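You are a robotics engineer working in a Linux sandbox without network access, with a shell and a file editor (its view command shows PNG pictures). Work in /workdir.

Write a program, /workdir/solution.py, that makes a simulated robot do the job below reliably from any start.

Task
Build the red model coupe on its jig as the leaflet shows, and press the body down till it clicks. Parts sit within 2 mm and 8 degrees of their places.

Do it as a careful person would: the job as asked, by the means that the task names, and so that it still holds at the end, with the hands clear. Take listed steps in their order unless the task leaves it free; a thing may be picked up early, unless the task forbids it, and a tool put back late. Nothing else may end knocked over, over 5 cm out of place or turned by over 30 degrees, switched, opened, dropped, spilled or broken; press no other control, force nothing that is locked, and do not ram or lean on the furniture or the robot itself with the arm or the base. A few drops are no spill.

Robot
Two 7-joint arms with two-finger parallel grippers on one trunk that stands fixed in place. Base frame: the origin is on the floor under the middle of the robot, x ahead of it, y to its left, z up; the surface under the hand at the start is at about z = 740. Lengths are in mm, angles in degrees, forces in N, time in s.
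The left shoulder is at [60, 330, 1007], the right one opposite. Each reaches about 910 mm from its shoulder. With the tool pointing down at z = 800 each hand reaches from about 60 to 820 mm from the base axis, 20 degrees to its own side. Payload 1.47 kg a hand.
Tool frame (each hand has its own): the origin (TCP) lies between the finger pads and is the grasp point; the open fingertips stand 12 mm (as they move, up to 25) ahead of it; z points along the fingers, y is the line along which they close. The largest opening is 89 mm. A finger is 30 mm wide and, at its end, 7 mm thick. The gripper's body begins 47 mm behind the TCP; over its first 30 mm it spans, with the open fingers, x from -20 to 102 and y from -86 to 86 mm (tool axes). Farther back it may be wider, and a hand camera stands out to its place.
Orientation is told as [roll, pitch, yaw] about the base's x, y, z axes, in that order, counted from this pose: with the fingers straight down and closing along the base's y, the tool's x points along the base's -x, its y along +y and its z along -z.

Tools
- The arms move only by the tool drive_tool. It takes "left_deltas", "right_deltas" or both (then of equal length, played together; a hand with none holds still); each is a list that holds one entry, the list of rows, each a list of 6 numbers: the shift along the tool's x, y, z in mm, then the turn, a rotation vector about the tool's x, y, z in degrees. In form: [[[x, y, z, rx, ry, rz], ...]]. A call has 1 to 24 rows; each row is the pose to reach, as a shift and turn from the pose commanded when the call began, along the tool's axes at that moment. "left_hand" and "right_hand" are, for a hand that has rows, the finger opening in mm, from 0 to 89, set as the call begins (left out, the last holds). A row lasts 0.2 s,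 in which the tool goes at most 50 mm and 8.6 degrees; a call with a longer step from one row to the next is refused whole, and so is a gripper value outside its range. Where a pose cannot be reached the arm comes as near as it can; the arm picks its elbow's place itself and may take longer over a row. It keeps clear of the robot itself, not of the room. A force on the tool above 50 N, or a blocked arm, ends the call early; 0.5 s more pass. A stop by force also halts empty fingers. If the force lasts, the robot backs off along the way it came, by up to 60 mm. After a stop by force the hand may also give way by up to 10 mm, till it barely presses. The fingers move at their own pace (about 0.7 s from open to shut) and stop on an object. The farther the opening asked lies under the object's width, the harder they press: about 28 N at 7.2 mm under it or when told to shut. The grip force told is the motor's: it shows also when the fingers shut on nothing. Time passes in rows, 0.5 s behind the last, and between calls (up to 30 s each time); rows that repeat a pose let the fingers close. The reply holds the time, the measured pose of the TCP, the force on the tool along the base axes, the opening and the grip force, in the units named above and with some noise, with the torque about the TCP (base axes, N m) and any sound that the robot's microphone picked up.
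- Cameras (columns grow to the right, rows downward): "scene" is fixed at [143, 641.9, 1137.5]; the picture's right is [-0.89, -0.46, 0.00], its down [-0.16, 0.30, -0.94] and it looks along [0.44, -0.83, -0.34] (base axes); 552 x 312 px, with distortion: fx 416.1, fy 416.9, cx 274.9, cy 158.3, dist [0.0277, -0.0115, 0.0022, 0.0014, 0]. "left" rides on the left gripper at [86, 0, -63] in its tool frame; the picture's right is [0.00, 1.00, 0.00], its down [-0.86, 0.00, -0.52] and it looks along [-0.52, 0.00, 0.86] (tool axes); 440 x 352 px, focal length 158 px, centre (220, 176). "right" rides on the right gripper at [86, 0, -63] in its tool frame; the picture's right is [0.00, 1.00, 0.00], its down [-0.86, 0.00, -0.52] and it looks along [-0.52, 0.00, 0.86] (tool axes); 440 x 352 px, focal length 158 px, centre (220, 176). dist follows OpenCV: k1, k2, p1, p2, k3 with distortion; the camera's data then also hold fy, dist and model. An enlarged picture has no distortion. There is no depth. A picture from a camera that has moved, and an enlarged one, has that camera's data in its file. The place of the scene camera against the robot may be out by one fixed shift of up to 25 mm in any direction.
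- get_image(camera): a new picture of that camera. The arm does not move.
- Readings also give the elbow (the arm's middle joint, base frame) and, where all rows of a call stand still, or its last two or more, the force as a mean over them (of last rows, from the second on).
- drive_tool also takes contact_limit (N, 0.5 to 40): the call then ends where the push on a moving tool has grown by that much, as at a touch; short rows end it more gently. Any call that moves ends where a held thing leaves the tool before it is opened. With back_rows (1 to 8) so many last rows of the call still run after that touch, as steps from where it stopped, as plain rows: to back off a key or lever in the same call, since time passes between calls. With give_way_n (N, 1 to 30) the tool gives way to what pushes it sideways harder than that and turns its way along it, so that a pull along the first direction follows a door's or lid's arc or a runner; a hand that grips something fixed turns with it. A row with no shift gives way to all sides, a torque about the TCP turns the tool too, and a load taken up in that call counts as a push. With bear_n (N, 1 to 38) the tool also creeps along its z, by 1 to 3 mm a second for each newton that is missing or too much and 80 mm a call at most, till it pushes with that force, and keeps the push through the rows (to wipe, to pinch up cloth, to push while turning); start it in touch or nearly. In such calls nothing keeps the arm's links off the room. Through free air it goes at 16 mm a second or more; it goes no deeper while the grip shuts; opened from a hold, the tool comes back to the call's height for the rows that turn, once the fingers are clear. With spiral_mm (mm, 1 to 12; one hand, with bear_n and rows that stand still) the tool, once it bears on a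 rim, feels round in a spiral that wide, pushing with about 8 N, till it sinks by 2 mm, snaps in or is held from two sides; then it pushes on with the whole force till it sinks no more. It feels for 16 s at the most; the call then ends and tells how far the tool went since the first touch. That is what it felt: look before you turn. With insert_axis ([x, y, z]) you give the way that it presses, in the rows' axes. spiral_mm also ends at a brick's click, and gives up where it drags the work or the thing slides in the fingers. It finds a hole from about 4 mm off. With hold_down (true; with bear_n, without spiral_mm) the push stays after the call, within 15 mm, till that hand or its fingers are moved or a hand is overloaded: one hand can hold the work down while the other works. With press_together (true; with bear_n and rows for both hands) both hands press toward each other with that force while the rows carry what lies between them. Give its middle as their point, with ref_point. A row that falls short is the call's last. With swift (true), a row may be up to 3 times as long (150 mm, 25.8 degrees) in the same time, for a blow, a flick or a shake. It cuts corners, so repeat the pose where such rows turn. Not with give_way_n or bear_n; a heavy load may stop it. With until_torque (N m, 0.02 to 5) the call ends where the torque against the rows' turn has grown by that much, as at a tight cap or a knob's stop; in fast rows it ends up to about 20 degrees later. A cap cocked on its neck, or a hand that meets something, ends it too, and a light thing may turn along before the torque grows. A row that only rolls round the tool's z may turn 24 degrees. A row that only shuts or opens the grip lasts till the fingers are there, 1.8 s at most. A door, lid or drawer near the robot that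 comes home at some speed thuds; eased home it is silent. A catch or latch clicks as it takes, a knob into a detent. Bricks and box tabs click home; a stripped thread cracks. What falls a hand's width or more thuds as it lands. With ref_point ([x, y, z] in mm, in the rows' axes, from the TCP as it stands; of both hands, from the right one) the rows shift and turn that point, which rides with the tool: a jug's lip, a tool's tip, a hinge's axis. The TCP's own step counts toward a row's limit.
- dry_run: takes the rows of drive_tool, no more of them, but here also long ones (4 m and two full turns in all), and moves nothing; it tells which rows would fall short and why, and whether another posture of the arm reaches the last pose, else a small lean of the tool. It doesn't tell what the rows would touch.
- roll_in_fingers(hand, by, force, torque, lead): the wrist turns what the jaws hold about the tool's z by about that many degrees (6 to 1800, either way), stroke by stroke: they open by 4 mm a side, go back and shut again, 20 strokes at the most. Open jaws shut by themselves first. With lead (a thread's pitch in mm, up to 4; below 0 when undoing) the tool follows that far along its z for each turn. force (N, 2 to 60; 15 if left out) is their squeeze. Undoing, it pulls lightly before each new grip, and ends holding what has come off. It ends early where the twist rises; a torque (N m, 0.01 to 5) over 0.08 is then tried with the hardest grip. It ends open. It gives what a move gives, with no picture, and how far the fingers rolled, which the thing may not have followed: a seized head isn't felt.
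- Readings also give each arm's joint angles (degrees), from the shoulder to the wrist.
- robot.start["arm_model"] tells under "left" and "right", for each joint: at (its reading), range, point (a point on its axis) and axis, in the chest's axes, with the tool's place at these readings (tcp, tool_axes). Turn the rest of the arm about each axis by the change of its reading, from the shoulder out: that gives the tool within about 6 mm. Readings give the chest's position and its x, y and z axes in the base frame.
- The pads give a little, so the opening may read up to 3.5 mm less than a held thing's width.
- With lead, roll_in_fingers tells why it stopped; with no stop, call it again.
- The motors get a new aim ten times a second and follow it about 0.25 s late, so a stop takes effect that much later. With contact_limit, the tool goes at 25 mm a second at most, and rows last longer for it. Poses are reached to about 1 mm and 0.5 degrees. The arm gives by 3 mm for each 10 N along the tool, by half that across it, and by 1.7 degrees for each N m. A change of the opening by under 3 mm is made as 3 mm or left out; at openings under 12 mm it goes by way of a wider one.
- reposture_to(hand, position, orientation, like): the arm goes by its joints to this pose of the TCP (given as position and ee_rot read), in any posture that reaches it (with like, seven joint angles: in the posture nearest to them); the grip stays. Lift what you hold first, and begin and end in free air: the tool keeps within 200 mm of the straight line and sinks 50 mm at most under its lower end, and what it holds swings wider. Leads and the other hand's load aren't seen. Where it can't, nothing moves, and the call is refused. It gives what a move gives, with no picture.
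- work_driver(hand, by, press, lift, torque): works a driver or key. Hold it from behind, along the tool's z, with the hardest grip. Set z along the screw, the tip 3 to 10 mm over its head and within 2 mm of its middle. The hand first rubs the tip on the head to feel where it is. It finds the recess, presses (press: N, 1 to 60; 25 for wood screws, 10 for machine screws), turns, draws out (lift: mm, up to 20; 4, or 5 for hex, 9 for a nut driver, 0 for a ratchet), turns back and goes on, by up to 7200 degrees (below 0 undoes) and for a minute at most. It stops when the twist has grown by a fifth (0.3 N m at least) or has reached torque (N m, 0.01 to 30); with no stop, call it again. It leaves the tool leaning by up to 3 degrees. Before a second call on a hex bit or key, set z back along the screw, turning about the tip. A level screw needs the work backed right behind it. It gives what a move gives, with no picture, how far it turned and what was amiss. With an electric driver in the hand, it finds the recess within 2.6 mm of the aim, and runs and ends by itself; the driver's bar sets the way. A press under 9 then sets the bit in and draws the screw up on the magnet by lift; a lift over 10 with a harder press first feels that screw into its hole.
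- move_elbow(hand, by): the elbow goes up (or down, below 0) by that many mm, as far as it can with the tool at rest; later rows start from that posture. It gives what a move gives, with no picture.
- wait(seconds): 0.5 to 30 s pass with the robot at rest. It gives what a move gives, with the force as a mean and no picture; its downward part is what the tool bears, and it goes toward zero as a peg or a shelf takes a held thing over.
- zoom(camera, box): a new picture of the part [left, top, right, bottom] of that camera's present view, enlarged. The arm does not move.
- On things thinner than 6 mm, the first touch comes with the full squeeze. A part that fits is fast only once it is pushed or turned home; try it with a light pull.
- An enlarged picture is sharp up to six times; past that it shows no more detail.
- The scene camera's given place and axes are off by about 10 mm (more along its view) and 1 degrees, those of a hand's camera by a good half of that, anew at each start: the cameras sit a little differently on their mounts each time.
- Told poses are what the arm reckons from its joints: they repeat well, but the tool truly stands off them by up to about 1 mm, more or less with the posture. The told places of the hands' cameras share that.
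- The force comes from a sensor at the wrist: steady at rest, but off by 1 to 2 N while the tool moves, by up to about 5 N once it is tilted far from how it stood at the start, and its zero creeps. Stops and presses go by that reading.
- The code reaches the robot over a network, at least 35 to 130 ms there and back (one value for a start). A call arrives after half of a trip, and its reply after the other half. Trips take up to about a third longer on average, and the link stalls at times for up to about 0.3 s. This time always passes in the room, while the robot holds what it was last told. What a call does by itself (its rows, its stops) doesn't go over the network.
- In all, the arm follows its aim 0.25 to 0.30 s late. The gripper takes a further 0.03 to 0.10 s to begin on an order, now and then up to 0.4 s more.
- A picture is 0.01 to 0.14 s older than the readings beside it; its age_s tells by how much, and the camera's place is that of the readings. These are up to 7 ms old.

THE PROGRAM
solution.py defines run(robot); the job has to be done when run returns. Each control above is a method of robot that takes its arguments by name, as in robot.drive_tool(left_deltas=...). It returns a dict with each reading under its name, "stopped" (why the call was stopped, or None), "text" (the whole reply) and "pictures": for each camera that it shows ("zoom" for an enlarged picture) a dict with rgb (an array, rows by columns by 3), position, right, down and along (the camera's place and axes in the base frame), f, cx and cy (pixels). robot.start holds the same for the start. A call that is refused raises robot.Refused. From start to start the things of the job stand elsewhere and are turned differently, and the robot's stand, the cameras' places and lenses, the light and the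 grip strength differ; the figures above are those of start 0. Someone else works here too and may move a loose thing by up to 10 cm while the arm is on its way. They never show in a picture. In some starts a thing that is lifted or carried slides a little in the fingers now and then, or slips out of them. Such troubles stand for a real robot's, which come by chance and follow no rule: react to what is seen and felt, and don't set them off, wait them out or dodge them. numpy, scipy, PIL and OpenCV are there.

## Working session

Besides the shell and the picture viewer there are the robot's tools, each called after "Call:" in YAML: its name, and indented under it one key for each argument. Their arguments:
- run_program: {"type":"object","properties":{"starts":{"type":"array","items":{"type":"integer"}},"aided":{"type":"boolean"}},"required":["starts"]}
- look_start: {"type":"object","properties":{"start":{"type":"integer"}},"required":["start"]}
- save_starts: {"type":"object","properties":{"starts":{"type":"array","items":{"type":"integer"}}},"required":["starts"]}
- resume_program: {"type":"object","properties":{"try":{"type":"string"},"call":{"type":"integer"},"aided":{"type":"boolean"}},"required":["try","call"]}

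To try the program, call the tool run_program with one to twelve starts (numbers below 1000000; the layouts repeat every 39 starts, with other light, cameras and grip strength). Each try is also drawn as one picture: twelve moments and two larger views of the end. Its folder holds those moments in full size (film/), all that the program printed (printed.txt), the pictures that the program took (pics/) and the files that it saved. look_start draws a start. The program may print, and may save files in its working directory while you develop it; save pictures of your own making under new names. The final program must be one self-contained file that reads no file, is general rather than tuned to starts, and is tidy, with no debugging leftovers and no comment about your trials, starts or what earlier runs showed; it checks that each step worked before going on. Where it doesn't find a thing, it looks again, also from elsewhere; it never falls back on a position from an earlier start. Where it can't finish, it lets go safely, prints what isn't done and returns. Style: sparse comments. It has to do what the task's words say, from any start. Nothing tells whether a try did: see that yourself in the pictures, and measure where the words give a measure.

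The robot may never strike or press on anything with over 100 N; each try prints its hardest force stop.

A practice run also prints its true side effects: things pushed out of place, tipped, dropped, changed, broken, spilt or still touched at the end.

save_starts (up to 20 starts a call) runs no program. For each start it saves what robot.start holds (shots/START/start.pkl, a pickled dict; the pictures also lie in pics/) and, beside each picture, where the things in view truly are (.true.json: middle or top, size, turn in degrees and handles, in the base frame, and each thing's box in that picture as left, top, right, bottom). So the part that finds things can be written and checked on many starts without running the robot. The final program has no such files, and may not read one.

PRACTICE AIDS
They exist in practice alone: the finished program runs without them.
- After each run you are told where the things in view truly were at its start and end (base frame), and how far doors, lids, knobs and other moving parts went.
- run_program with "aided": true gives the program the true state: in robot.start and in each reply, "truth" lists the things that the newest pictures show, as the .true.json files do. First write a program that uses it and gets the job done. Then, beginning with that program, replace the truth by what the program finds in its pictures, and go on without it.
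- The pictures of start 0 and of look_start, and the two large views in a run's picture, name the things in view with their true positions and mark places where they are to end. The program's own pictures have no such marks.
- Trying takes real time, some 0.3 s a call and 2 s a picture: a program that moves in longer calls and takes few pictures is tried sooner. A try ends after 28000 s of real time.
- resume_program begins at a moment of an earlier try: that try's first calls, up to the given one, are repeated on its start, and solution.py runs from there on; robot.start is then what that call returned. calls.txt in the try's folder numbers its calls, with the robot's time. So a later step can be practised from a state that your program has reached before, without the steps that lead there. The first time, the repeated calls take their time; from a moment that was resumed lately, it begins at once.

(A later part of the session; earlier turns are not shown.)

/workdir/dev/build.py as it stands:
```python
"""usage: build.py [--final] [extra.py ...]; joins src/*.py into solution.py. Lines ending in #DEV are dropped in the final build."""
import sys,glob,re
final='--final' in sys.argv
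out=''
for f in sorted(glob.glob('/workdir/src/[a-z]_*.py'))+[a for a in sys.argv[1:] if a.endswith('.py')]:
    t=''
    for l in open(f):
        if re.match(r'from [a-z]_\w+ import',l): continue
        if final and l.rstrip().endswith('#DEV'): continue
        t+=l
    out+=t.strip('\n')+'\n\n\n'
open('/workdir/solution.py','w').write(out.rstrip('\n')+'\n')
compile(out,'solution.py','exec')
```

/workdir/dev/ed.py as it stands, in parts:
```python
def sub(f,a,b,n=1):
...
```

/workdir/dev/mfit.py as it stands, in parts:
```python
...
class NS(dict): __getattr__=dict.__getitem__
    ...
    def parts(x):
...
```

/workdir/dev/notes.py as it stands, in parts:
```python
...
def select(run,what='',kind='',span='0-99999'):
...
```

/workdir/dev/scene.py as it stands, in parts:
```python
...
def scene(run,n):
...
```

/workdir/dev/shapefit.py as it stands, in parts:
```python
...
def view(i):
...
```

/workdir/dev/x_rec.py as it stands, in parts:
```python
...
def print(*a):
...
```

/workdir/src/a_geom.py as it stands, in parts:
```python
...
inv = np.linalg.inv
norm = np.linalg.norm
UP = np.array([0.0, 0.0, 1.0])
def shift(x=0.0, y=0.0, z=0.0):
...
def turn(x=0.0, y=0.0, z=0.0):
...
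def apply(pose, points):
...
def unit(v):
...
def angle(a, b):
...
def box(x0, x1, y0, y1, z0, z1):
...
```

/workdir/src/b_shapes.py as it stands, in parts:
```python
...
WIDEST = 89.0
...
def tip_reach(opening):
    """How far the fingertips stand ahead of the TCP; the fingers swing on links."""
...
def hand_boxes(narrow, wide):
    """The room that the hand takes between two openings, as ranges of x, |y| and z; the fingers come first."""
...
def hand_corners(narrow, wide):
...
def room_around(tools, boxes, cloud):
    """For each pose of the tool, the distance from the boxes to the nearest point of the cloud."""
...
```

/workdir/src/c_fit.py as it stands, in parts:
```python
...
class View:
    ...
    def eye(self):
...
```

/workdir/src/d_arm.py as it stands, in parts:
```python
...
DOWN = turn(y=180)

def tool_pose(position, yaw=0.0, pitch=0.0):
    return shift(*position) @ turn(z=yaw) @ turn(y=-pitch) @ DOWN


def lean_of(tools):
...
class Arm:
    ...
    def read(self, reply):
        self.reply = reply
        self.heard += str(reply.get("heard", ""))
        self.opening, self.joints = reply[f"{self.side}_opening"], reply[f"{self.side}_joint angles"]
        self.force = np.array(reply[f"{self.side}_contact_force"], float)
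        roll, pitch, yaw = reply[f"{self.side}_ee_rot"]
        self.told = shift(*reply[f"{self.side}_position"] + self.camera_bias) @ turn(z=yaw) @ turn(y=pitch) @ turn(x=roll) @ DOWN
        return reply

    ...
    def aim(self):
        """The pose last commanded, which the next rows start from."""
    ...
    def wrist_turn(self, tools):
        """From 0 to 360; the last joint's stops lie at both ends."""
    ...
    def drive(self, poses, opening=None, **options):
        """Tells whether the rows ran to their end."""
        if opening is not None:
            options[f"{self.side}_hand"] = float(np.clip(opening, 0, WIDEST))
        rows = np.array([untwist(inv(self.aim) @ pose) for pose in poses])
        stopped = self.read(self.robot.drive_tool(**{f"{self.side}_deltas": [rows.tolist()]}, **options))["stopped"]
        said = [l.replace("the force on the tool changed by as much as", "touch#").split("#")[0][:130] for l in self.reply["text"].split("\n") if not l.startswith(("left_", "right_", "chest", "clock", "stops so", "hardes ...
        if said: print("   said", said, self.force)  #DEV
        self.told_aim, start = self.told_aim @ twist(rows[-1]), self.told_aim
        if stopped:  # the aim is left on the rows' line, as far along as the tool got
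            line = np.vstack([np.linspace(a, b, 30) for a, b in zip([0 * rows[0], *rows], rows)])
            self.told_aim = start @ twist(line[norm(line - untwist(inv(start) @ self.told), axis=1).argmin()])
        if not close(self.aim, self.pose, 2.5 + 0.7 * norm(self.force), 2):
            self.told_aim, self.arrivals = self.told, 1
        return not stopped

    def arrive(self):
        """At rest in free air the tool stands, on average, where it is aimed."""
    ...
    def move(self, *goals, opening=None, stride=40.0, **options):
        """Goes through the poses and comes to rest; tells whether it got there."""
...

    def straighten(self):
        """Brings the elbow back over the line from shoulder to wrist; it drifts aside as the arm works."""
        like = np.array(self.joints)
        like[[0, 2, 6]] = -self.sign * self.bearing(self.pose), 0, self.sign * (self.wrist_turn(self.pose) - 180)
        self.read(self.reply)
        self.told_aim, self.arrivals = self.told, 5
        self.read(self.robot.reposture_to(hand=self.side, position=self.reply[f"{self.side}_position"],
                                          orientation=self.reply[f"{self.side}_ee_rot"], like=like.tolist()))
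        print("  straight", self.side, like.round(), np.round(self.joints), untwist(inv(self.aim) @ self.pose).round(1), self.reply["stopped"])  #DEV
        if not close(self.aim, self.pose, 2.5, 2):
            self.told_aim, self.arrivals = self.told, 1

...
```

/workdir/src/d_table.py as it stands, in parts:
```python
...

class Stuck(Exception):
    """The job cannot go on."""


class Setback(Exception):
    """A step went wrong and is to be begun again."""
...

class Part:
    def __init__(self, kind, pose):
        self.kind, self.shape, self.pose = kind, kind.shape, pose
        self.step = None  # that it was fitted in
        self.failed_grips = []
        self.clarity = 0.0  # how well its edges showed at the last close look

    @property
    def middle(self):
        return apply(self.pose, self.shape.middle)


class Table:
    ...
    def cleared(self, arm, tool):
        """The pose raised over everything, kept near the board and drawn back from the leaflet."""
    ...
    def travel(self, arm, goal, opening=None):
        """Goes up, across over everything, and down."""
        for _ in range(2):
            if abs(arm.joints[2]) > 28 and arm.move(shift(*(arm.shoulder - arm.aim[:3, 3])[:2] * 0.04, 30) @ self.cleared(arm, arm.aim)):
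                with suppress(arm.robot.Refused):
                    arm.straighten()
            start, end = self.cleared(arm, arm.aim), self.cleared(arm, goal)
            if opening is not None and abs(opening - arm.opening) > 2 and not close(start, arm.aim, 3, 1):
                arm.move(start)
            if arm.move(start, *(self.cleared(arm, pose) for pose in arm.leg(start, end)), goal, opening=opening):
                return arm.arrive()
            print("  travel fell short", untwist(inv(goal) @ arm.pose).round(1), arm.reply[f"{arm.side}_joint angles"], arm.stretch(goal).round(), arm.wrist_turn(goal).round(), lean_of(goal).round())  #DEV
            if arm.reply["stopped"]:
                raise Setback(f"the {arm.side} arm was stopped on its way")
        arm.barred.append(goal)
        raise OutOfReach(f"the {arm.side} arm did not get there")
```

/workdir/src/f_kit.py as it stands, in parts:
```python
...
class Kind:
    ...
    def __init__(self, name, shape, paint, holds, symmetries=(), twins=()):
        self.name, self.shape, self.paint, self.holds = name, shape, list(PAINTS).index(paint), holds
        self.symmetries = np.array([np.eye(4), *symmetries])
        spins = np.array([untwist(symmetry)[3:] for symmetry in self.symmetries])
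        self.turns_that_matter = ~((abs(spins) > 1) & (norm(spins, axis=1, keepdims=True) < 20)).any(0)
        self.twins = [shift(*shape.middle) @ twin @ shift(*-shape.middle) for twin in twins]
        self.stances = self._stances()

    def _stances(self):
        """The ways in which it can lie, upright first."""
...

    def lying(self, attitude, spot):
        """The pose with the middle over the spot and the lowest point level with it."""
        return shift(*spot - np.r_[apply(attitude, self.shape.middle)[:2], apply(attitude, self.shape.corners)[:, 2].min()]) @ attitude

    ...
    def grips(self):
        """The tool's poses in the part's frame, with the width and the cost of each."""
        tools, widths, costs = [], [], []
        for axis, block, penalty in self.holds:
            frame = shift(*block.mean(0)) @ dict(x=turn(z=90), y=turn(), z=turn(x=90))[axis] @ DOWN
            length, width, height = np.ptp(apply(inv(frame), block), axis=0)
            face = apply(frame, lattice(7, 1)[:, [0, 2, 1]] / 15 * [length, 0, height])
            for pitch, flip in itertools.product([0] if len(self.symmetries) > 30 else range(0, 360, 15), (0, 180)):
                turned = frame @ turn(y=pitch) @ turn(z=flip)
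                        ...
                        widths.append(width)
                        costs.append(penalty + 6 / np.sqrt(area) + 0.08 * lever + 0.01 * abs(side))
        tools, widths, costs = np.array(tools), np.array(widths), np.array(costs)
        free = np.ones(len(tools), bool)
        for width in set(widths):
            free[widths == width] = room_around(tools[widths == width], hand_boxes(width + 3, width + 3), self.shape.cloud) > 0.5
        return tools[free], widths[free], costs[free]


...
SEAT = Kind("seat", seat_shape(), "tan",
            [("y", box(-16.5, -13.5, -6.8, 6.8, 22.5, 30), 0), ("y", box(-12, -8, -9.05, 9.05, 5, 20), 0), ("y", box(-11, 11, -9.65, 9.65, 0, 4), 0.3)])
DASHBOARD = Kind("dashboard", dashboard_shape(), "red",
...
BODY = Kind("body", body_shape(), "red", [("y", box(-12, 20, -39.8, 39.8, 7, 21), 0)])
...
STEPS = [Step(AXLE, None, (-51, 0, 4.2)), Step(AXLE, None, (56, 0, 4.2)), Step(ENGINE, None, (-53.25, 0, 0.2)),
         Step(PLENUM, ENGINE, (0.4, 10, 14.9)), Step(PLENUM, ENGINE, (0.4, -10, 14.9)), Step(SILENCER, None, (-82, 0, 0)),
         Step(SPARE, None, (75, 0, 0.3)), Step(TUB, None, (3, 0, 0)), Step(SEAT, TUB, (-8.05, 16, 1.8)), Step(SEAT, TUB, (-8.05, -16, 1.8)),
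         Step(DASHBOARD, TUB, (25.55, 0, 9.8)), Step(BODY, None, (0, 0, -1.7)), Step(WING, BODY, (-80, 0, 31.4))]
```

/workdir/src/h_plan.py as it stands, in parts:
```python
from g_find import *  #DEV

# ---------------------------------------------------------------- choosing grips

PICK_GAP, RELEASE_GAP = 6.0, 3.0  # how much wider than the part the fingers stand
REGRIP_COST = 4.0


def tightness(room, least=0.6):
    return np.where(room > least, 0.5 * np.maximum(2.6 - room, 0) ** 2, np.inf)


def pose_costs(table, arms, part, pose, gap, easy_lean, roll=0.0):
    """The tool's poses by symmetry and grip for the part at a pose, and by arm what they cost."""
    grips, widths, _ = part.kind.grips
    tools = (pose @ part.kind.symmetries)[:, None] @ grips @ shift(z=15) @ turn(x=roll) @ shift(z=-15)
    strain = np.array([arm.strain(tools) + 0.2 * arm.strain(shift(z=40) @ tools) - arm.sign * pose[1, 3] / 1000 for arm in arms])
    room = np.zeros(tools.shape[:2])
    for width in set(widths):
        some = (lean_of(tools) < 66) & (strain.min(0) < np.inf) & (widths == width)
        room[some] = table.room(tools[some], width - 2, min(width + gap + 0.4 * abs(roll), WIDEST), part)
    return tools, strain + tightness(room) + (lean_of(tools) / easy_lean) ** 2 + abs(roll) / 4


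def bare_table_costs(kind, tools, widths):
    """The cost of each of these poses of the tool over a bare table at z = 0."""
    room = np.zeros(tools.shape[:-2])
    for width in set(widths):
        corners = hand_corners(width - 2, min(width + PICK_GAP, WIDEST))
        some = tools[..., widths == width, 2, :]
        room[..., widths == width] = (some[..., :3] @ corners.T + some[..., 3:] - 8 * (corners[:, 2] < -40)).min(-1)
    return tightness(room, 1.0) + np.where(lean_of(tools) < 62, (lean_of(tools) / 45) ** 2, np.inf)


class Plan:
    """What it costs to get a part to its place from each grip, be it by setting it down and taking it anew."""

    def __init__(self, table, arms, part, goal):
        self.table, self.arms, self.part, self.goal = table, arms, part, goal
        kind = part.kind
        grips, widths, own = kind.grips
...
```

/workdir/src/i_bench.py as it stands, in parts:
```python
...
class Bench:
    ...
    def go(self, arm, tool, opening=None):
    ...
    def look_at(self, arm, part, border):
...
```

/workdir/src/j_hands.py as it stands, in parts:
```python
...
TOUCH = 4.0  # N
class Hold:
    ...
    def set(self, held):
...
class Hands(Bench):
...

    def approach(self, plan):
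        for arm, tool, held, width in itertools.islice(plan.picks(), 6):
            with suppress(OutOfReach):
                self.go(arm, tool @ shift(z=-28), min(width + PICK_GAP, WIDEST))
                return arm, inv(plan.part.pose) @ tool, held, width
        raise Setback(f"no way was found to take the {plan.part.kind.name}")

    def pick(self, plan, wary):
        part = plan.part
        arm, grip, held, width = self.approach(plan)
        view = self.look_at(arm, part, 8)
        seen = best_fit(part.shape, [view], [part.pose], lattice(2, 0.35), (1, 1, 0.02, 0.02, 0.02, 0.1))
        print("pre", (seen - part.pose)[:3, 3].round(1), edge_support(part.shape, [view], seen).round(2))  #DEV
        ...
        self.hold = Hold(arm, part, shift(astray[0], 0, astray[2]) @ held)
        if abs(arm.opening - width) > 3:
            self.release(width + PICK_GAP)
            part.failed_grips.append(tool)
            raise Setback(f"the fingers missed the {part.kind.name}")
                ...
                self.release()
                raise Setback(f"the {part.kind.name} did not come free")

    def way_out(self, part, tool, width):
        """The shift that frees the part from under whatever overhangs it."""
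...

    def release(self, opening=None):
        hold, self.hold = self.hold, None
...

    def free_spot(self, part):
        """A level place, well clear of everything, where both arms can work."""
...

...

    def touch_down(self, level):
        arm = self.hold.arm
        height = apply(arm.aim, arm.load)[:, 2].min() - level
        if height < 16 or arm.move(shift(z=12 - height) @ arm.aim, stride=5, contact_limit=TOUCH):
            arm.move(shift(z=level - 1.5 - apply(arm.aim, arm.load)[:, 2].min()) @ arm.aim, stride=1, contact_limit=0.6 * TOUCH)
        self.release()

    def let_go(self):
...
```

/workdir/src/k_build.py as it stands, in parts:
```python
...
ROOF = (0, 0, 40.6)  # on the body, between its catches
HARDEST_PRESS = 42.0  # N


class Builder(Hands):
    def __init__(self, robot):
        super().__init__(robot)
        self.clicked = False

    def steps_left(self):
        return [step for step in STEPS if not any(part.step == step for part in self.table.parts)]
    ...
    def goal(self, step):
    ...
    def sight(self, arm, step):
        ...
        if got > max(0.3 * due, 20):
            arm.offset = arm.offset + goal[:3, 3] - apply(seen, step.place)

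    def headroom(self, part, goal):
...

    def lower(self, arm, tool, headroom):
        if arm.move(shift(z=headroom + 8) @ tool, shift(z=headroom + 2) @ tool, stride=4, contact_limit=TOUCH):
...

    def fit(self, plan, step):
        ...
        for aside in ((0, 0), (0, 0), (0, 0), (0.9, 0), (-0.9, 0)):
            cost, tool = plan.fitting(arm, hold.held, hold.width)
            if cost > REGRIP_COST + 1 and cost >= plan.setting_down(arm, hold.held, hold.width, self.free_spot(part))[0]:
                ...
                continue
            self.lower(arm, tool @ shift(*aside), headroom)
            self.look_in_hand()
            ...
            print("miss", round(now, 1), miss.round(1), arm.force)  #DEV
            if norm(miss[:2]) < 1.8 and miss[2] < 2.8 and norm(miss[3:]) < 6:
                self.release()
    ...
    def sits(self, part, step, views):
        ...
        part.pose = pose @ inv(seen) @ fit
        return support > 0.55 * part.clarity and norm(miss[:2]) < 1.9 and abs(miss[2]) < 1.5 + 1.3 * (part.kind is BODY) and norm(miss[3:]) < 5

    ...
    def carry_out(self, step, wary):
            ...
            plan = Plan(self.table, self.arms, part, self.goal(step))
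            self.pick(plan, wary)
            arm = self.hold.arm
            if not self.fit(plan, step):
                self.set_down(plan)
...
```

```bash
cd /workdir/dev && cp -r ../src /tmp/src_017 && cat > e.py <<'E'
from ed import *
sub('d_arm.py','''        self.opening, self.joints = reply[f"{self.side}_opening"], reply[f"{self.side}_joint angles"]
''','''        self.opening, self.squeeze, self.joints = (reply[f"{self.side}_{name}"] for name in ("opening", "grip_force", "joint angles"))
''')
sub('d_arm.py','''axis=1).argmin()])
''','''axis=1).argmin()])
            self.arrivals = 0
''')
sub('d_table.py','''            if abs(arm.joints[2]) > 28 and arm.move(shift(*(arm.shoulder - arm.aim[:3, 3])[:2] * 0.04, 30) @ self.cleared(arm, arm.aim)):
                with suppress(arm.robot.Refused):
                    arm.straighten()
''','''            if abs(arm.joints[2]) > 28 and arm.glide(shift(*(arm.shoulder - arm.aim[:3, 3])[:2] * 0.04, 30) @ self.cleared(arm, arm.aim)):
                with suppress(arm.robot.Refused):
                    arm.straighten()
''')
sub('d_table.py','''                arm.move(start)
            if arm.move(start,''','''                arm.glide(start)
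            if arm.glide(start,''')
sub('d_table.py','''                return arm.arrive()
''','''                return
''')
sub('d_table.py','''            if arm.reply["stopped"]:
                raise Setback(f"the {arm.side} arm was stopped on its way")
''','')
s=open('/workdir/src/d_table.py').read(); i=s.index('class Stuck'); j=s.index('class Part'); exc=s[i:j]
sub('d_table.py',exc,'')
sub('d_arm.py','def tool_pose(',exc+'def tool_pose(')
sub('d_arm.py','''    def straighten(self):''','''    def glide(self, *goals, **options):
        """Moves through free air; tells whether it got there."""
        if self.move(*goals, **options):
            self.arrive()
            return True
        if self.reply["stopped"]:
            raise Setback(f"the {self.side} arm was stopped on its way")
        return False

    def straighten(self):''')

between('j_hands.py','    def release(self','    def free_spot','''    def release(self, gap=RELEASE_GAP + 0.3):
        """Eases the push, opens till the fingers press on nothing, and draws back."""
        hold, self.hold = self.hold, None
        arm = hold.arm
        hold.set(hold.held)
        arm.load = np.zeros((0, 3))
        arm.move(shift(z=max((arm.pose - arm.aim)[2, 3], 0)) @ arm.aim)
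        for opening in np.minimum(hold.width + gap + np.array([0, 3.3, 6.6]), WIDEST):
            arm.grip(opening)
            if arm.squeeze < 1 and abs(arm.opening - opening) < 0.5:
                break
            print("   still squeezing", opening, arm.opening, arm.squeeze)  #DEV
        arm.move(arm.aim @ shift(z=-22), stride=3, contact_limit=2 * TOUCH)

''')
between('j_hands.py','    def approach(self','        view = self.look_at(arm, part, 8)','''    def approach(self, plan):
        for pick in itertools.islice(plan.picks(), 6):
            with suppress(OutOfReach):
                self.go(pick.arm, plan.part.pose @ pick.grip @ shift(z=-28), min(pick.width + PICK_GAP, WIDEST))
                return pick
        raise Setback(f"no way was found to take the {plan.part.kind.name}")

    def pick(self, plan, wary):
        """Lifts the part; tells whether it is held squarely."""
        part = plan.part
        arm, grip, held, width, square = self.approach(plan)
''')
sub('j_hands.py','''        if abs(arm.opening - width) > 3:
            self.release(width + PICK_GAP)
''','''        if abs(arm.opening - width) > (3 if square else 8) or self.hold.lost:
            self.release(max(width - arm.opening, 0) + PICK_GAP)
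''')
sub('j_hands.py','''did not come free")
''','''did not come free")
        return square
''')
sub('j_hands.py','''contact_limit=0.6 * TOUCH)
        self.release()''','''contact_limit=0.6 * TOUCH)
        self.release(PICK_GAP)''')
between('j_hands.py','    def touch_down','        self.release(PICK_GAP)','''    def touch_down(self, level):
        arm, width = self.hold.arm, self.hold.width
        lowest = np.vstack([apply(arm.aim, arm.load) + 1.5 * UP, apply(arm.aim, hand_corners(width, width + PICK_GAP)) - 0.5 * UP])[:, 2].min()
        rest = shift(z=level - lowest) @ arm.aim
        if lowest < level + 17 or arm.move(shift(z=13) @ rest, stride=5, contact_limit=TOUCH):
            arm.move(rest, stride=1, contact_limit=0.6 * TOUCH)
''')

sub('k_build.py','''            arm.offset = arm.offset + goal[:3, 3] - apply(seen, step.place)
''','''            error, ray = apply(seen, step.place) - goal[:3, 3], unit(goal[:3, 3] - view.eye)
            arm.offset = arm.offset - error + 0.6 * ray * error[2] / ray[2]  # one picture tells little of the height
''')
between('k_build.py','    def lower(self','            cost, tool = plan.fitting','''    def feel_for_hole(self, arm, tool):
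        """Slides the part, bearing lightly on what stopped it, along a spiral; gives the shift at which it sinks."""
        level, unloaded = (arm.pose - tool)[2, 3], arm.force
        for pair in SPIRAL.reshape(-1, 2, 2):
            if not arm.drive([shift(*aside, level - 1.3) @ tool for aside in pair[[0, 1, 1]]]) or norm((arm.force - unloaded)[:2]) > TOUCH:
                print("   feel held", level.round(1), pair[1].round(1), (arm.force - unloaded).round(1))  #DEV
                break
            if (arm.pose - tool)[2, 3] < level - 0.7:
                print("   feel sank", level.round(1), pair[1].round(1), (arm.pose - tool)[:3, 3].round(1))  #DEV
                return (arm.pose - tool)[:2, 3]
        return None

    def lower(self, arm, tool, headroom):
        tool = shift(*0.25 * unit((arm.shoulder - tool[:3, 3])[:2])) @ tool  # a push bends the arm outward
        for height in (8, 5, 2):
            if not arm.move(shift(z=headroom + height) @ tool, stride=4, contact_limit=TOUCH):
                return
            arm.arrive()
        for _ in range(3):
            arm.move(shift(z=-0.3) @ tool, stride=1, contact_limit=0.75 * TOUCH)
            caught = (arm.pose - tool)[2, 3] > leeway(self.hold.part.kind) and not self.hold.lost
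            aside = self.feel_for_hole(arm, tool) if caught else None
            if aside is None:
                return
            tool = shift(*aside) @ tool

    def fit(self, plan, step):
        """Lowers the held part into its place and lets go; tells whether that worked from this grip."""
        hold = self.hold
        arm, part = hold.arm, hold.part
        headroom = self.headroom(part, plan.goal)
        for _ in range(4):
''')
sub('k_build.py','tool @ shift(*aside), headroom','tool, headroom')
sub('k_build.py','''            if norm(miss[:2]) < 1.8 and miss[2] < 2.8 and''','''            if norm(miss[:2]) < 2.8 and miss[2] < leeway(part.kind) and''')
sub('k_build.py','''abs(miss[2]) < 1.5 + 1.3 * (part.kind is BODY) and''','''abs(miss[2]) < leeway(part.kind) and''')
sub('k_build.py','''HARDEST_PRESS = 42.0  # N

''','''HARDEST_PRESS = 42.0  # N
SPIRAL = np.array([apply(turn(z=450 * radius), [radius, 0, 0])[:2] for radius in 0.4 * np.sqrt(np.arange(1, 33))])


def leeway(kind):
    """How far over its place a part may stand once it is put there; the body rests on its catches."""
    return 2.8 if kind is BODY else 1.5

''')
sub('k_build.py','''            self.pick(plan, wary)
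            arm = self.hold.arm
            if not self.fit(plan, step):''','''            square = self.pick(plan, wary)
            arm = self.hold.arm
            if not (square and self.fit(plan, step)):''')

between('f_kit.py','        self.stances = self._stances()','    def lying','''        self.centre = shape.skin.mean(0)
        faces = np.unique(ConvexHull(shape.corners).equations.round(4), axis=0)
        self.face_ups, self.face_heights = -faces[:, :3], -(faces[:, :3] @ self.centre + faces[:, 3])
        self.ups = np.array([UP])  # the ways in which it can lie, upright first
        for up in self.face_ups[self.settled(np.vstack([np.eye(3)[:2], -np.eye(3)]))]:
            if (self.symmetries[:, :3, :3] @ up @ self.ups.T).max() < 0.95:
                self.ups = np.vstack([self.ups, up])
        self.stances = [turn(*unit(np.cross(up, UP) + [1e-6, 0, 0]) * angle(up, UP)) for up in self.ups]
        self.stance_of_face = (self.face_ups @ self.symmetries[:, :3, :3] @ self.ups.T).max(0).argmax(1)

    def settled(self, ups):
        """The face that it comes to lie on, let go with each of these ways up."""
        first, onward = ((ways @ (self.face_ups.T / self.face_heights)).argmax(-1) for ways in (ups, self.face_ups))
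        return onward[onward[onward[onward]]][first]

''')
sub('f_kit.py','room_around(tools[widths == width], hand','room_around(tools[widths == width] @ shift(z=1.3), hand')

open('/workdir/src/h_plan.py','w').write('''from g_find import *  #DEV

# ---------------------------------------------------------------- choosing grips

PICK_GAP, RELEASE_GAP = 6.0, 3.0  # how much wider than the part the fingers stand
REGRIP_COST = 4.0
LEANS = np.array([turn(x=roll) @ turn(y=pitch) @ DOWN for roll in (0, -11, 11, -22, 22) for pitch in range(-55, 56, 5)])
WOBBLES = np.array([turn(x, y) for x, y in ((0, 0), (10, 0), (-10, 0), (0, 10), (0, -10))])

Pick = namedtuple("Pick", "arm grip held width square")  # grip: the tool in the part's frame; held: the part in the tool's


def tightness(room, least=0.6):
    return np.where(room > least, 0.3 * np.maximum(3.3 - room, 0) ** 2, np.inf)


def pose_costs(table, arms, part, tools, widths, gap, easy_lean):
    """By arm, the costs of the tool's poses; these are given by symmetry and grip."""
    strain = np.array([arm.strain(tools) + 0.2 * arm.strain(shift(z=40) @ tools) - arm.sign * tools[..., 1, 3] / 1000 for arm in arms])
    room = np.zeros(tools.shape[:2])
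    for width in set(widths):
        some = (lean_of(tools) < 66) & (strain.min(0) < np.inf) & (widths == width)
        room[some] = table.room(tools[some], width - 2, min(width + gap, WIDEST), part)
    return strain + tightness(room) + (lean_of(tools) / easy_lean) ** 2


def hand_height(tools, width):
    """How far the hand stands over z = 0 in each of these poses."""
    corners = hand_corners(width - 2, min(width + PICK_GAP, WIDEST))
    return (tools[..., 2, :3] @ corners.T + tools[..., 2, 3:] - 8 * (corners[:, 2] < -40)).min(-1)


def taking_costs(tools, widths):
    """The costs of taking a part off a bare table with the tool in these poses."""
    room = np.zeros(tools.shape[:-2])
    for width in set(widths):
        room[..., widths == width] = hand_height(tools[..., widths == width, :, :], width)
    return tightness(room, 1.0) + np.where(lean_of(tools) < 62, (lean_of(tools) / 45) ** 2, np.inf)


def leaving_costs(kind, grips, widths):
    """By grip and lean, the cost of leaving a part on a bare table, and the stances that it may settle in."""
    turns, which = np.unique(grips[:, :3, :3].round(4), axis=0, return_inverse=True)
    ups = np.einsum("tij,lwj->tlwi", turns, (WOBBLES @ LEANS[:, None])[..., 2, :3])
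    faces, ups = kind.settled(ups)[which.ravel()], ups[:, :, 0]
    lowest, ups = (ups @ kind.shape.corners.T).min(-1)[which.ravel()], ups[which.ravel()]
    gap = lowest - np.einsum("gli,gi->gl", ups, grips[:, :3, 3]) + 1
    for width in set(widths):
        gap[widths == width] -= hand_height(LEANS, width)
    fall = np.maximum(gap, 0) + ups @ kind.centre - lowest - kind.face_heights[faces[..., 0]]
    return np.where(gap < 12, (lean_of(LEANS) / 45) ** 2 + fall / 2.5, np.inf), kind.stance_of_face[faces]


def pinches(part):
    """Grips, with widths and costs, on whatever stands out from a part that lies awkwardly."""
    cloud, found = apply(part.pose, part.shape.cloud), []
    for yaw, pitch, roll in itertools.product(range(0, 180, 10), (0, -25, 25), (0, -15, 15)):
        frame = tool_pose(apply(part.pose, part.kind.centre), yaw, pitch) @ turn(x=roll)
        points = apply(inv(frame), cloud)
        for side, depth in itertools.product((0, -7, 7, -14, 14, -21, 21, -30, 30), (3, 4.5, 6, 9, 13)):
            between = points[abs(points[:, 0] - side) < 14]
            if len(between):
                tip = between[:, 2].min() + depth
                between = between[between[:, 2] < tip - 0.7]
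                ends = between[:, 1].min(), between[:, 1].max()
                one, other = (between[abs(between[:, 1] - end) < 0.8][:, ::2] for end in ends)
                overlap = np.minimum(one.max(0), other.max(0)) - np.maximum(one.min(0), other.min(0))
                width, skew = np.ceil(ends[1] - ends[0]), norm(np.minimum(overlap, 0))
                if 2 < width < 82 and skew < 0.25 * width and max(one[:, 1].min(), other[:, 1].min()) < tip - 2.2:
                    cost = 8 * skew / width + 8 / np.sqrt(np.prod(np.maximum(overlap, 0) + 1)) + 0.05 * abs(one[:, 0].mean())
                    found += [(inv(part.pose) @ frame @ shift(side, np.mean(ends), tip - tip_reach(width)) @ turn(z=flip), width, cost)
                              for flip in (0, 180)]
    return part.kind.unhindered(*map(np.array, zip(*found)), 0)


class Plan:
    """What it costs to get a part to its place from each grip, be it by setting it down and taking it anew."""

    def __init__(self, table, arms, part, goal):
        self.table, self.arms, self.part, self.goal = table, arms, part, goal
        kind = part.kind
        grips, widths, own = kind.grips
        self.direct = pose_costs(table, arms, part, (goal @ kind.symmetries)[:, None] @ grips, widths, RELEASE_GAP, 18).min(1)
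        rests = np.array([kind.lying(stance, np.zeros(3)) for stance in kind.stances])
        taking = taking_costs((rests[:, None] @ kind.symmetries)[:, :, None] @ grips, widths).min(1) + own
        taking[1:] += (rests[1:, 2] @ np.r_[kind.centre, 1])[:, None] / 8  # a tall stance is shaky
        leaving, stances = leaving_costs(kind, grips, widths)
        self.via_table = np.full(len(grips), np.inf)
        for _ in range(4):
            self.stance_costs = np.minimum((taking + np.minimum(self.direct.min(0), self.via_table)).min(1), 40)
            self.via_table = (leaving + self.stance_costs[stances].mean(-1)).min(1) + REGRIP_COST

    def choices(self):
        """Sets of grips, the squarest first: the grips by symmetry, how they end up holding, widths, costs, spare opening."""
        kind = self.part.kind
        grips, widths, own = kind.grips
        grips, own = kind.symmetries[:, None] @ grips, own + np.minimum(self.direct, self.via_table)[:, None]
        for rolls in ([0], [-6, 6], [-12, 12], [-20, 20]):
            rolled = np.vstack([grips @ shift(z=15) @ turn(x=roll) @ shift(z=-15) for roll in rolls])
            yield rolled, np.vstack([grips] * len(rolls)), widths, own, 0.4 * rolls[-1], True
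        grips, widths, own = pinches(self.part)
        leaving, stances = leaving_costs(kind, grips, widths)
        yield grips[None], grips[None], widths, own + (leaving + self.stance_costs[stances].mean(-1)).min(1) / 8, 0, False

    def picks(self):
        """Ways to take the part as it lies, best first; a grip that failed twice is not tried again."""
        part = self.part
        for grips, holding, widths, own, spare, square in self.choices():
            tools = part.pose @ grips
            costs = pose_costs(self.table, self.arms, part, tools, widths, PICK_GAP + spare, 45) + own
            failures = sum((abs(tools - tool)[..., :3, :] < (0.2, 0.2, 0.2, 6)).all((-1, -2)) for tool in part.failed_grips)
            costs += np.where(failures > 1, np.inf, 3 * failures)
            while costs.min() < np.inf:
                hand, *best = np.unravel_index(costs.argmin(), costs.shape)
                best = tuple(best)
                print(f"  pick {self.arms[hand].side} cost {costs.min():.1f} w{widths[best[1]]:.0f} lean {lean_of(tools[best]):.0f} spare {spare} {square}")  #DEV
                yield Pick(self.arms[hand], grips[best], inv(holding[best]), widths[best[1]], square)
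                costs[hand][abs(tools - tools[best])[..., :3, :3].max((-1, -2)) < 0.2] = np.inf

    def fitting(self, arm, held, width):
        """The cost of fitting the part as it is held, and the tool's pose for it."""
        tools = self.goal @ self.part.kind.symmetries @ inv(held)
        room = self.table.room(tools, width - 2, width + RELEASE_GAP, self.part)
        costs = arm.strain(tools) + tightness(room + 0.4, 0.45) + (lean_of(tools) / 18) ** 2
        costs += abs(arm.wrist_turn(tools) - arm.wrist_turn(arm.pose)) / 300
        return costs.min(), tools[costs.argmin()]

    def setting_down(self, arm, held, width, spot):
        """The cost of setting the part down at a free spot and going on from there, and the tool's pose for it."""
        leaving, stances = leaving_costs(self.part.kind, inv(held)[None], np.array([width]))
        corners = [apply(lean @ held, self.part.shape.corners) for lean in LEANS]
        tools = np.array([shift(*-np.r_[points.mean(0)[:2], min(points[:, 2].min(), hand_height(lean, width) - 1)]) @ lean
                          for points, lean in zip(corners, LEANS)])
        tools = np.array([shift(*spot) @ turn(z=yaw) @ tools for yaw in range(0, 360, 20)])
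        costs = np.minimum(leaving, 50 + lean_of(LEANS)) + self.stance_costs[stances].mean(-1) + REGRIP_COST + arm.strain(tools)
        costs += abs(tools[..., 0, 2]) + abs(arm.wrist_turn(tools) - arm.wrist_turn(arm.pose)) / 600
        return costs.min(), tools.reshape(-1, 4, 4)[costs.argmin()]
''')
between('f_kit.py','        tools, widths, costs = np.array(tools)','\n\nAXLE =','''        return self.unhindered(np.array(tools), np.array(widths), np.array(costs), 1.3)

    def unhindered(self, tools, widths, costs, deeper):
        """Those grips in which the open fingers, even so much deeper, stay off the part itself."""
        free = np.ones(len(tools), bool)
        for width in set(widths):
            free[widths == width] = room_around(tools[widths == width] @ shift(z=deeper), hand_boxes(width + 3, width + 3), self.shape.cloud) > 0.5
        return tools[free], widths[free], costs[free]
''')
sub('f_kit.py','''("y", box(-11, 11, -9.65, 9.65, 0, 4), 0.3)])''','''("y", box(-11, 11, -9.65, 9.65, 0, 4), 0.3),
             ("z", box(-2, 10, -9, 9, 0, 5.8), 1.5)])''')
E
python3 e.py && cat > t21.py <<'E'
from scene import *
import time
run='017_start7'; b,part=scene(run,select(run,'examine','seat')[0])
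step=b.steps_left()[0]; plan=Plan(b.table,b.arms,part,b.goal(step))
p=next(plan.picks()); c,tool=plan.setting_down(p.arm,p.held,p.width,b.free_spot(part)); P=tool@p.held
print(c,lean_of(tool),P[2,:3],apply(P,part.shape.corners)[:,2].min())
t=time.time(); g=pinches(part); print(len(g[0]),time.time()-t)
for step in STEPS[1:3]+STEPS[4:9]+STEPS[10:]:
    k=step.kind; b.table.parts=[]
    for s in STEPS[:STEPS.index(step)]:
        q=Part(s.kind,b.goal(s)); q.step=s; b.table.parts.append(q)
    t=time.time();p=Part(k,shift(400,0,750)); plan=Plan(b.table,b.arms,p,b.goal(step))
    print(k.name,len(k.grips[0]),[tuple(s[2,:3].round(1)) for s in k.stances],plan.stance_costs,round(time.time()-t,1))
E
python3 t21.py
```

```text
  pick right cost 9.9 w19 lean 4 spare 0.0 True
7.954457194407772 54.999999999999986 [0.3 0.  0.9] 739.78889058901
2864 0.640676736831665
wheel set 284 [(0.0, 0.0, 1.0), (0.0, 1.0, 0.0)] [ 0.2 40. ] 0.8
engine 6716 [(0.0, 0.0, 1.0), (1.0, 0.0, -0.1), (-1.0, 0.0, 0.0), (0.0, 0.0, -1.0)] [ 0.5 10.7 10.1 13.4] 0.8
plenum 10224 [(0.0, 0.0, 1.0), (1.0, 0.0, 0.0), (0.0, 1.0, 0.0), (0.0, 0.0, -1.0)] [ 0.9 11.5  8.8 17.1] 1.4
silencer 10376 [(0.0, 0.0, 1.0), (1.0, 0.0, 0.0), (0.0, 1.0, 0.0), (-1.0, 0.0, 0.0), (0.0, -1.0, 0.0), (0.0, 0.0, -1.0)] [ 0.8  8.8 12.2  7.1 12.2 14.8] 1.2
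spare wheel 6420 [(0.0, 0.0, 1.0), (1.0, 0.1, 0.0), (0.0, 0.0, -1.0)] [ 1.  10.3 21. ] 3.8
tub 6888 [(0.0, 0.0, 1.0), (1.0, 0.0, 0.0), (0.0, 1.0, 0.0), (-1.0, 0.0, 0.0), (0.0, -1.0, 0.0), (-0.1, 0.0, -1.0)] [ 0.4  9.3 12.1  9.9 12.1 16.6] 1.2
seat 7056 [(0.0, 0.0, 1.0), (1.0, 0.0, 0.2), (0.0, 1.0, -0.0), (-0.7, 0.0, -0.7), (-0.0, -1.0, -0.0)] [ 1.5  9.8 19.9 13.3 19.9] 0.9
dashboard 6760 [(0.0, 0.0, 1.0), (1.0, 0.1, -0.0), (0.0, 1.0, 0.0), (-1.0, 0.0, 0.0), (0.0, -1.0, 0.0), (-0.4, 0.0, -0.9)] [ 1.4 10.5 15.1  9.7 10.4 16.9] 1.2
body 1802 [(0.0, 0.0, 1.0), (1.0, 0.0, 0.0), (-0.0, 1.0, 0.1), (0.0, 0.0, -1.0), (-0.0, -1.0, 0.1)] [ 0.2 15.8 40.  22.8 40. ] 0.7
wing 6480 [(0.0, 0.0, 1.0), (1.0, 0.0, 0.0), (0.0, 1.0, 0.0), (-1.0, 0.0, 0.0), (0.0, -1.0, 0.0), (0.0, 0.0, -1.0)] [ 0.5  8.7 15.   6.7 12.8 15.2] 1.1
```

```bash
cd /workdir && python3 dev/build.py dev/x_rec.py && python3 -m pyflakes solution.py 2>&1 | head; cat dev/brief.py
```

```text
python3.13: No module named pyflakes
"""brief.py PREFIX: the unusual lines of each log"""
import sys,glob,re,numpy as np
for f in sorted(glob.glob(f'/workdir/runs/{sys.argv[1]}*/log.txt'),key=lambda f:int(f.split('start')[1].split('/')[0])):
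    print('##',f.split('/')[-2]); t=open(f).read()
    for blk in re.split(r'(?=\[\d+\] =====)',t):
        L=blk.strip().split('\n'); out=[]; nm=sum(' miss ' in l for l in L); nc=sum(' check ' in l for l in L)
        for l in L:
            w=l.split()[1]
            if w in('Trying','Not','LOST','set','travel','press','note') or (w=='said' and 'touch' not in l and 'snap' not in l) or (w=='miss' and nm>1) or (w=='check' and nc>1+('body' in l)): out.append(re.sub(r'\s+',' ',l)[:int(sys.argv[2]) if len(sys.argv)>2 else 100])
            if w=='hand':
                a,b=[np.array(x.split(),float) for x in re.findall(r'\[(.*?)\]',l)[1:3]]
                if abs(a).max()>1.5 or abs(b).max()>4 or float(l.split()[-1])<.45: out.append(re.sub(r'\s+',' ',l))
        if out: print(L[0][:30]); print('\n'.join('   '+o for o in out[:14]))
```

Call:
run_program:
  starts: [7]

```text
start 7: the program ran to its end; ended at 1268 s after 697 calls; force stops 0; side effects: none; picture: runs/020_start7/film.png
truly, at the start (base frame, mm): wheel set middle [552.0, 113.0, 763.0], turned -35.0 degrees; wheel set middle [643.0, 236.0, 753.0], turned 79.0 degrees; engine block middle [774.0, 167.0, 760.0], turned -167.0 degrees; intake plenum middle [533.0, -14.0, 754.0], turned -32.0 degrees; intake plenum middle [827.0, -130.0, 745.0], turned -79.0 degrees; rear silencer middle [696.0, 162.0, 756.0], turned 29.0 degrees; spare wheel middle [643.0, 65.0, 754.0], turned 47.0 degrees; cockpit tub middle [643.0, -276.0, 760.0], turned 179.0 degrees; tan bucket seat middle [513.0, -151.0, 756.0], turned -153.0 degrees; tan bucket seat middle [744.0, -400.0, 752.0], turned -173.0 degrees; cockpit dashboard middle [540.0, -402.0, 755.0], turned -24.0 degrees; rear wing middle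 [511.0, -223.0, 752.0], turned 82.0 degrees; coupe body middle [742.0, -95.0, 770.0], turned -90.0 degrees; black floor pan middle [630.0, -95.0, 769.0], turned -90.0 degrees; coupe project board middle [670.0, -95.0, 753.0], turned -90.0 degrees
truly, at the end (base frame, mm): wheel set middle [629.0, -42.0, 772.0], turned -90.0 degrees; wheel set middle [629.0, -149.0, 772.0], turned 90.0 degrees; engine block middle [630.0, -40.0, 778.0], turned -90.0 degrees; intake plenum middle [620.0, -41.0, 787.0], turned -91.0 degrees; rear silencer middle [630.0, -11.0, 774.0], turned -90.0 degrees; spare wheel middle [630.0, -169.0, 772.0], turned -119.0 degrees; cockpit tub middle [629.0, -97.0, 778.0], turned -90.0 degrees; tan bucket seat middle [613.0, -85.0, 786.0], turned -90.0 degrees; tan bucket seat middle [645.0, -85.0, 786.0], turned -90.0 degrees; cockpit dashboard middle [629.0, -119.0, 785.0], turned -90.0 degrees; rear wing middle [629.0, -13.0, 804.0], turned -90.0 degrees; coupe body middle [630.0, -95.0, 786.0], turned -90.0 degrees; folded blue t-shirt middle [604.0, 602.0, 771.0], turned -89.0 degrees; folded blue t-shirt middle [613.0, 607.0, 750.0], turned -91.0 degrees
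[696] The coupe is built and its body has clicked home.
```

```bash
cd /workdir && sed -i "s/w in('Trying','Not','LOST','set','travel','press','note')/w in('Trying','Not','LOST','set','travel','note','feel','still')/" dev/brief.py && python3 dev/brief.py 020 90; grep -E "check" runs/020_start7/log.txt | tr -s ' ' | cut -c1-90
```

```text
## 020_start7
[41] ===== wheel set
   [123] hand [-0.1 0. 0.2] [ 0.1 12.5 -0.2] 0.74
[133] ===== wheel set
   [163] still squeezing 80.5 80.0 0.1
[217] ===== plenum
   [235] set down 13.4 [436. 10. 739.] 20.0
   [237] hand [-0.3 -0.5 -0.5] [ 0.1 -12. 0.1] 0.77
   [237] set down 13.5 [436. 10. 739.] 15.0
[244] ===== plenum
   [266] set down 5.8 [436. 10. 739.] 10.0
   [269] hand [ 0. 0.2 -1.7] [ 0. -5.3 0.9] 0.83
[389] ===== spare wheel
   [419] still squeezing 25.3 24.8 0.1
[467] ===== seat
   [482] set down 7.9 [436. -5. 739.] 55.0
[659] ===== wing
   [688] still squeezing 71.7 71.2 0.1
[133] check wheel [-0. -0.6 -0.1 -0. -0. -0.4] 0.63 base [-0. -0.3 0.1]
[174] check wheel [-0.1 -1.1 -0.1 -0.1 -0. 0.1] 0.61 base [ 0.4 0.2 -0.1]
[217] check engin [ 0.3 0.6 0.6 0.4 -0.2 -0.4] 0.66 base [ 0.6 -0.3 -0.2]
[312] check plenu [-0. 0.2 0.2 -0.3 0.3 0.9] 0.86 base [ 0.1 -0.2 -0.5]
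[349] check plenu [-0. -0.2 -0.5 -0.6 0.3 -0.5] 0.86 base [-0.1 -0.1 0.2]
[389] check silen [-0.2 -0.1 0.2 0.1 0. 0.4] 0.71 base [-0.1 0. -0.2]
[429] check spare [-0.3 -0. 0.6 0.3 0.8 0. ] 0.69 base [ 0.3 -0.1 -0.2]
[467] check tub [-0.2 -0.1 0.2 0.1 -0.1 0.3] 0.76 base [-0.2 0.4 -0.3]
[526] check seat [-0.3 0.1 -0.1 -0.3 -0. -0.1] 0.71 base [-0.1 -0.1 0. ]
[562] check seat [-0.1 0.1 -0.2 0.2 0.1 -0.1] 0.69 base [-0.6 0. 0.1]
[599] check dashb [-0.8 -0.3 0.3 -0.1 -0.3 -0.4] 0.68 base [-0.2 -0.1 0.1]
[635] check body [-0.4 -0.3 1.3 -0.2 -0.2 0.3] 0.64 base [ 0.4 0. -0.1]
[659] check body [-0.2 0.2 0.1 -0.1 -0.1 0.3] 0.64 base [-0.1 -0. 0. ]
[696] check wing [-0.2 -0.3 0.1 0. -0.3 -0.1] 0.77 base [ 0.1 0.5 -0.1]
```

```bash
cd /workdir && sed -n '/^PAINTS/,/^$/p;/^MAT_TRAITS/p' src/a_geom.py; sed -n '/^class Shape/,$p' src/a_geom.py | sed -n '1,22p;/def edges_seen/,$p' ; sed -n '/^def overview/,/^def [a-z]/p' src/e_cal.py; grep -h examine runs/01[57]*/log.txt runs/020*/log.txt | sed -E 's/.*examine ([a-z ]+) \[ *(-?[0-9]+).*\] (0\.[0-9]+) .*/\1:\2:\3/' | sort -t: -k1,1 -k2,2n | awk -F: '{if($1!=k){printf "\n%s ",$1;k=$1;n=0} if(n++<14) printf "%s/%s ",$2,substr($3,2)}'
```

```text
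PAINTS = dict(black=((-0.1, 0.1), (-0.1, 0.12), (-9, 0.1)), steel=((-0.2, 0.2), (-0.1, 0.2), (-0.6, 9)),
              bronze=((-0.2, 0.17), (0.0, 0.45), (-0.7, 9)), red=((0.4, 9), (-0.4, 0.2), (-9, 9)),
              tan=((0.25, 0.6), (0.3, 1.0), (-9, 9)), yellow=((-0.05, 0.22), (0.48, 9), (-0.5, 9)), any=((-9, 9),) * 3)
MAT_TRAITS, WOOD_TRAITS = (-0.33, 0.15, 0.0), (0.12, 0.22, 0.4)
MAT_TRAITS, WOOD_TRAITS = (-0.33, 0.15, 0.0), (0.12, 0.22, 0.4)

class Shape:
    """Convex solids as (corners, paint), and outlines drawn on them as (corners, normal), sampled for fitting."""

    def __init__(self, solids, outlines=(), step=1.2):
        self.solids = [np.asarray(corners, float) for corners, _ in solids]
        self.corners = np.vstack(self.solids + [corners for corners, _ in outlines])
        low, high = self.corners.min(0), self.corners.max(0)
        self.middle = (low + high) / 2
        self.radius = norm(self.corners - self.middle, axis=1).max()
        hulls = [ConvexHull(corners) for corners in self.solids]
        planes = [np.unique(hull.equations.round(5), axis=0) for hull in hulls]
        self.planes = np.vstack(planes).astype(np.float32)
        self.first_plane = np.cumsum([0] + [len(p) for p in planes[:-1]])
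        paints = [paint for _, paint in solids]
        self._sample_edges(hulls, paints, outlines, step)
        self._sample_skin(hulls, paints, 1.5 * step)
        self.cloud = np.vstack([self.points[self.sharp], self.skin[::2], self.points[~self.sharp][::3]])

    def _sample_edges(self, hulls, paints, outlines, step):
        edges, base = [], 0
        for hull, paint in zip(hulls, paints):
            normals = hull.equations[:, :3]
    def edges_seen(self, eye, most=400):
        sight = unit(eye - self.points)
        a, b = (sight * self.left).sum(1), (sight * self.right).sum(1)
        seen = np.flatnonzero(np.where(self.sharp, np.maximum(a, b) > 0.12, a * b < 0))
        if len(seen) > most:
            seen = seen[np.linspace(0, len(seen) - 1, most).astype(int)]
        return seen[~self.hides(self.lifted[seen], eye)]

    def skin_seen(self, eye, most=200):
        facing = (unit(eye - self.skin) * self.normals).sum(1)
        seen = np.flatnonzero(facing > 0.15 + 0.8 * (np.arange(len(facing)) % 8) / 8)[:most]
        return seen[~self.hides(self.skin[seen], eye)]
def overview(arm, low, high, z, grain=0.6):
    """One picture of a patch of the table as if taken straight down, put together from enlarged ones."""
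    eye = (arm.pose @ CAMERA @ arm.mount)[:3, 3]
    width, height = ((high - low)[::-1] / grain).astype(int)
    picture = dict(rgb=np.zeros((height, width, 3)), position=eye, right=[0, 1, 0], down=[1, 0, 0], along=[0, 0, -1],
                   f=(eye[2] - z) / grain, cx=(eye[1] - low[1]) / grain, cy=(eye[0] - low[0]) / grain)
    whole = View(picture, np.eye(4))
    grid = np.dstack(np.meshgrid(np.arange(width), np.arange(height))).astype(np.float32)
    marks = np.float32([(0.3, 0.3), (0.7, 0.3), (0.7, 0.7), (0.3, 0.7)] * whole.size)

    def pixels_in(view):
        return cv2.perspectiveTransform(grid, cv2.getPerspectiveTransform(marks, np.float32(view.project(whole.on_level(marks, z)))))

    wide = arm.look_wide()
    coarse = sample(wide.rgb, pixels_in(wide)).astype(np.float32)
    total, weight = 1e-3 * coarse, np.full((height, width, 1), 1e-3, np.float32)
    xs, ys = (np.linspace(a, b, int(np.ceil((b - a) / (300 * grain))) + 1) for a, b in zip(low, high))
    for (x0, x1), (y0, y1) in itertools.product(zip(xs, xs[1:]), zip(ys, ys[1:])):
        tile = arm.look(box(x0, x1, y0, y1, z, z), 6)
        pixels = pixels_in(tile)
        room = np.minimum(pixels, tile.size.astype(np.float32) - 1 - pixels)
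        share = np.clip(np.minimum(room[..., :1], room[..., 1:]), 0, 12)
        fine = sample(tile.rgb, pixels).astype(np.float32)
        inside = share[..., 0] > 0
        if inside.any():
            total += share * fine * np.median((coarse[inside][::7] + 1) / (fine[inside][::7] + 1), axis=0)
            weight += share
    whole = View(dict(picture, rgb=np.clip(total / weight, 0, 255)), np.eye(4))
    whole.source = wide
    return whole


def vantage(table, arm, eye, points):

body 305/.53 321/.53 376/.57 386/.58 448/.61 450/.6 465/.62 497/.64 
dashboard 40/.44 172/.61 195/.62 204/.66 213/.63 235/.66 238/.65 251/.69 252/.68 303/.74 306/.72 314/.71 
engine -224/.07 221/.59 232/.59 239/.58 245/.6 252/.61 271/.63 274/.64 276/.62 293/.66 312/.69 313/.67 320/.67 320/.71 
plenum -142/.03 -80/.16 -10/.24 -7/.28 5/.37 11/.37 12/.41 17/.46 25/.46 32/.38 32/.56 37/.46 39/.44 46/.5 
seat 4/.37 8/.38 13/.41 15/.42 23/.46 26/.47 29/.49 53/.59 126/.53 153/.57 166/.54 166/.55 168/.6 173/.58 
silencer 167/.63 197/.69 198/.67 198/.69 218/.69 233/.64 235/.68 255/.67 258/.7 260/.68 263/.73 277/.71 279/.74 
spare wheel 129/.71 139/.66 169/.75 179/.73 182/.78 187/.77 194/.78 201/.8 208/.81 217/.83 220/.85 
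tub 602/.61 642/.63 701/.65 754/.74 769/.72 795/.72 803/.71 816/.71 832/.72 873/.73 892/.75 
wheel set -30/.3 174/.6 179/.61 182/.6 183/.6 192/.63 193/.62 199/.63 200/.63 201/.63 202/.63 205/.64 206/.65 211/.65 
wing 137/.55 200/.72 221/.68 224/.67 245/.72 269/.76 270/.72 277/.75 281/.76 
```

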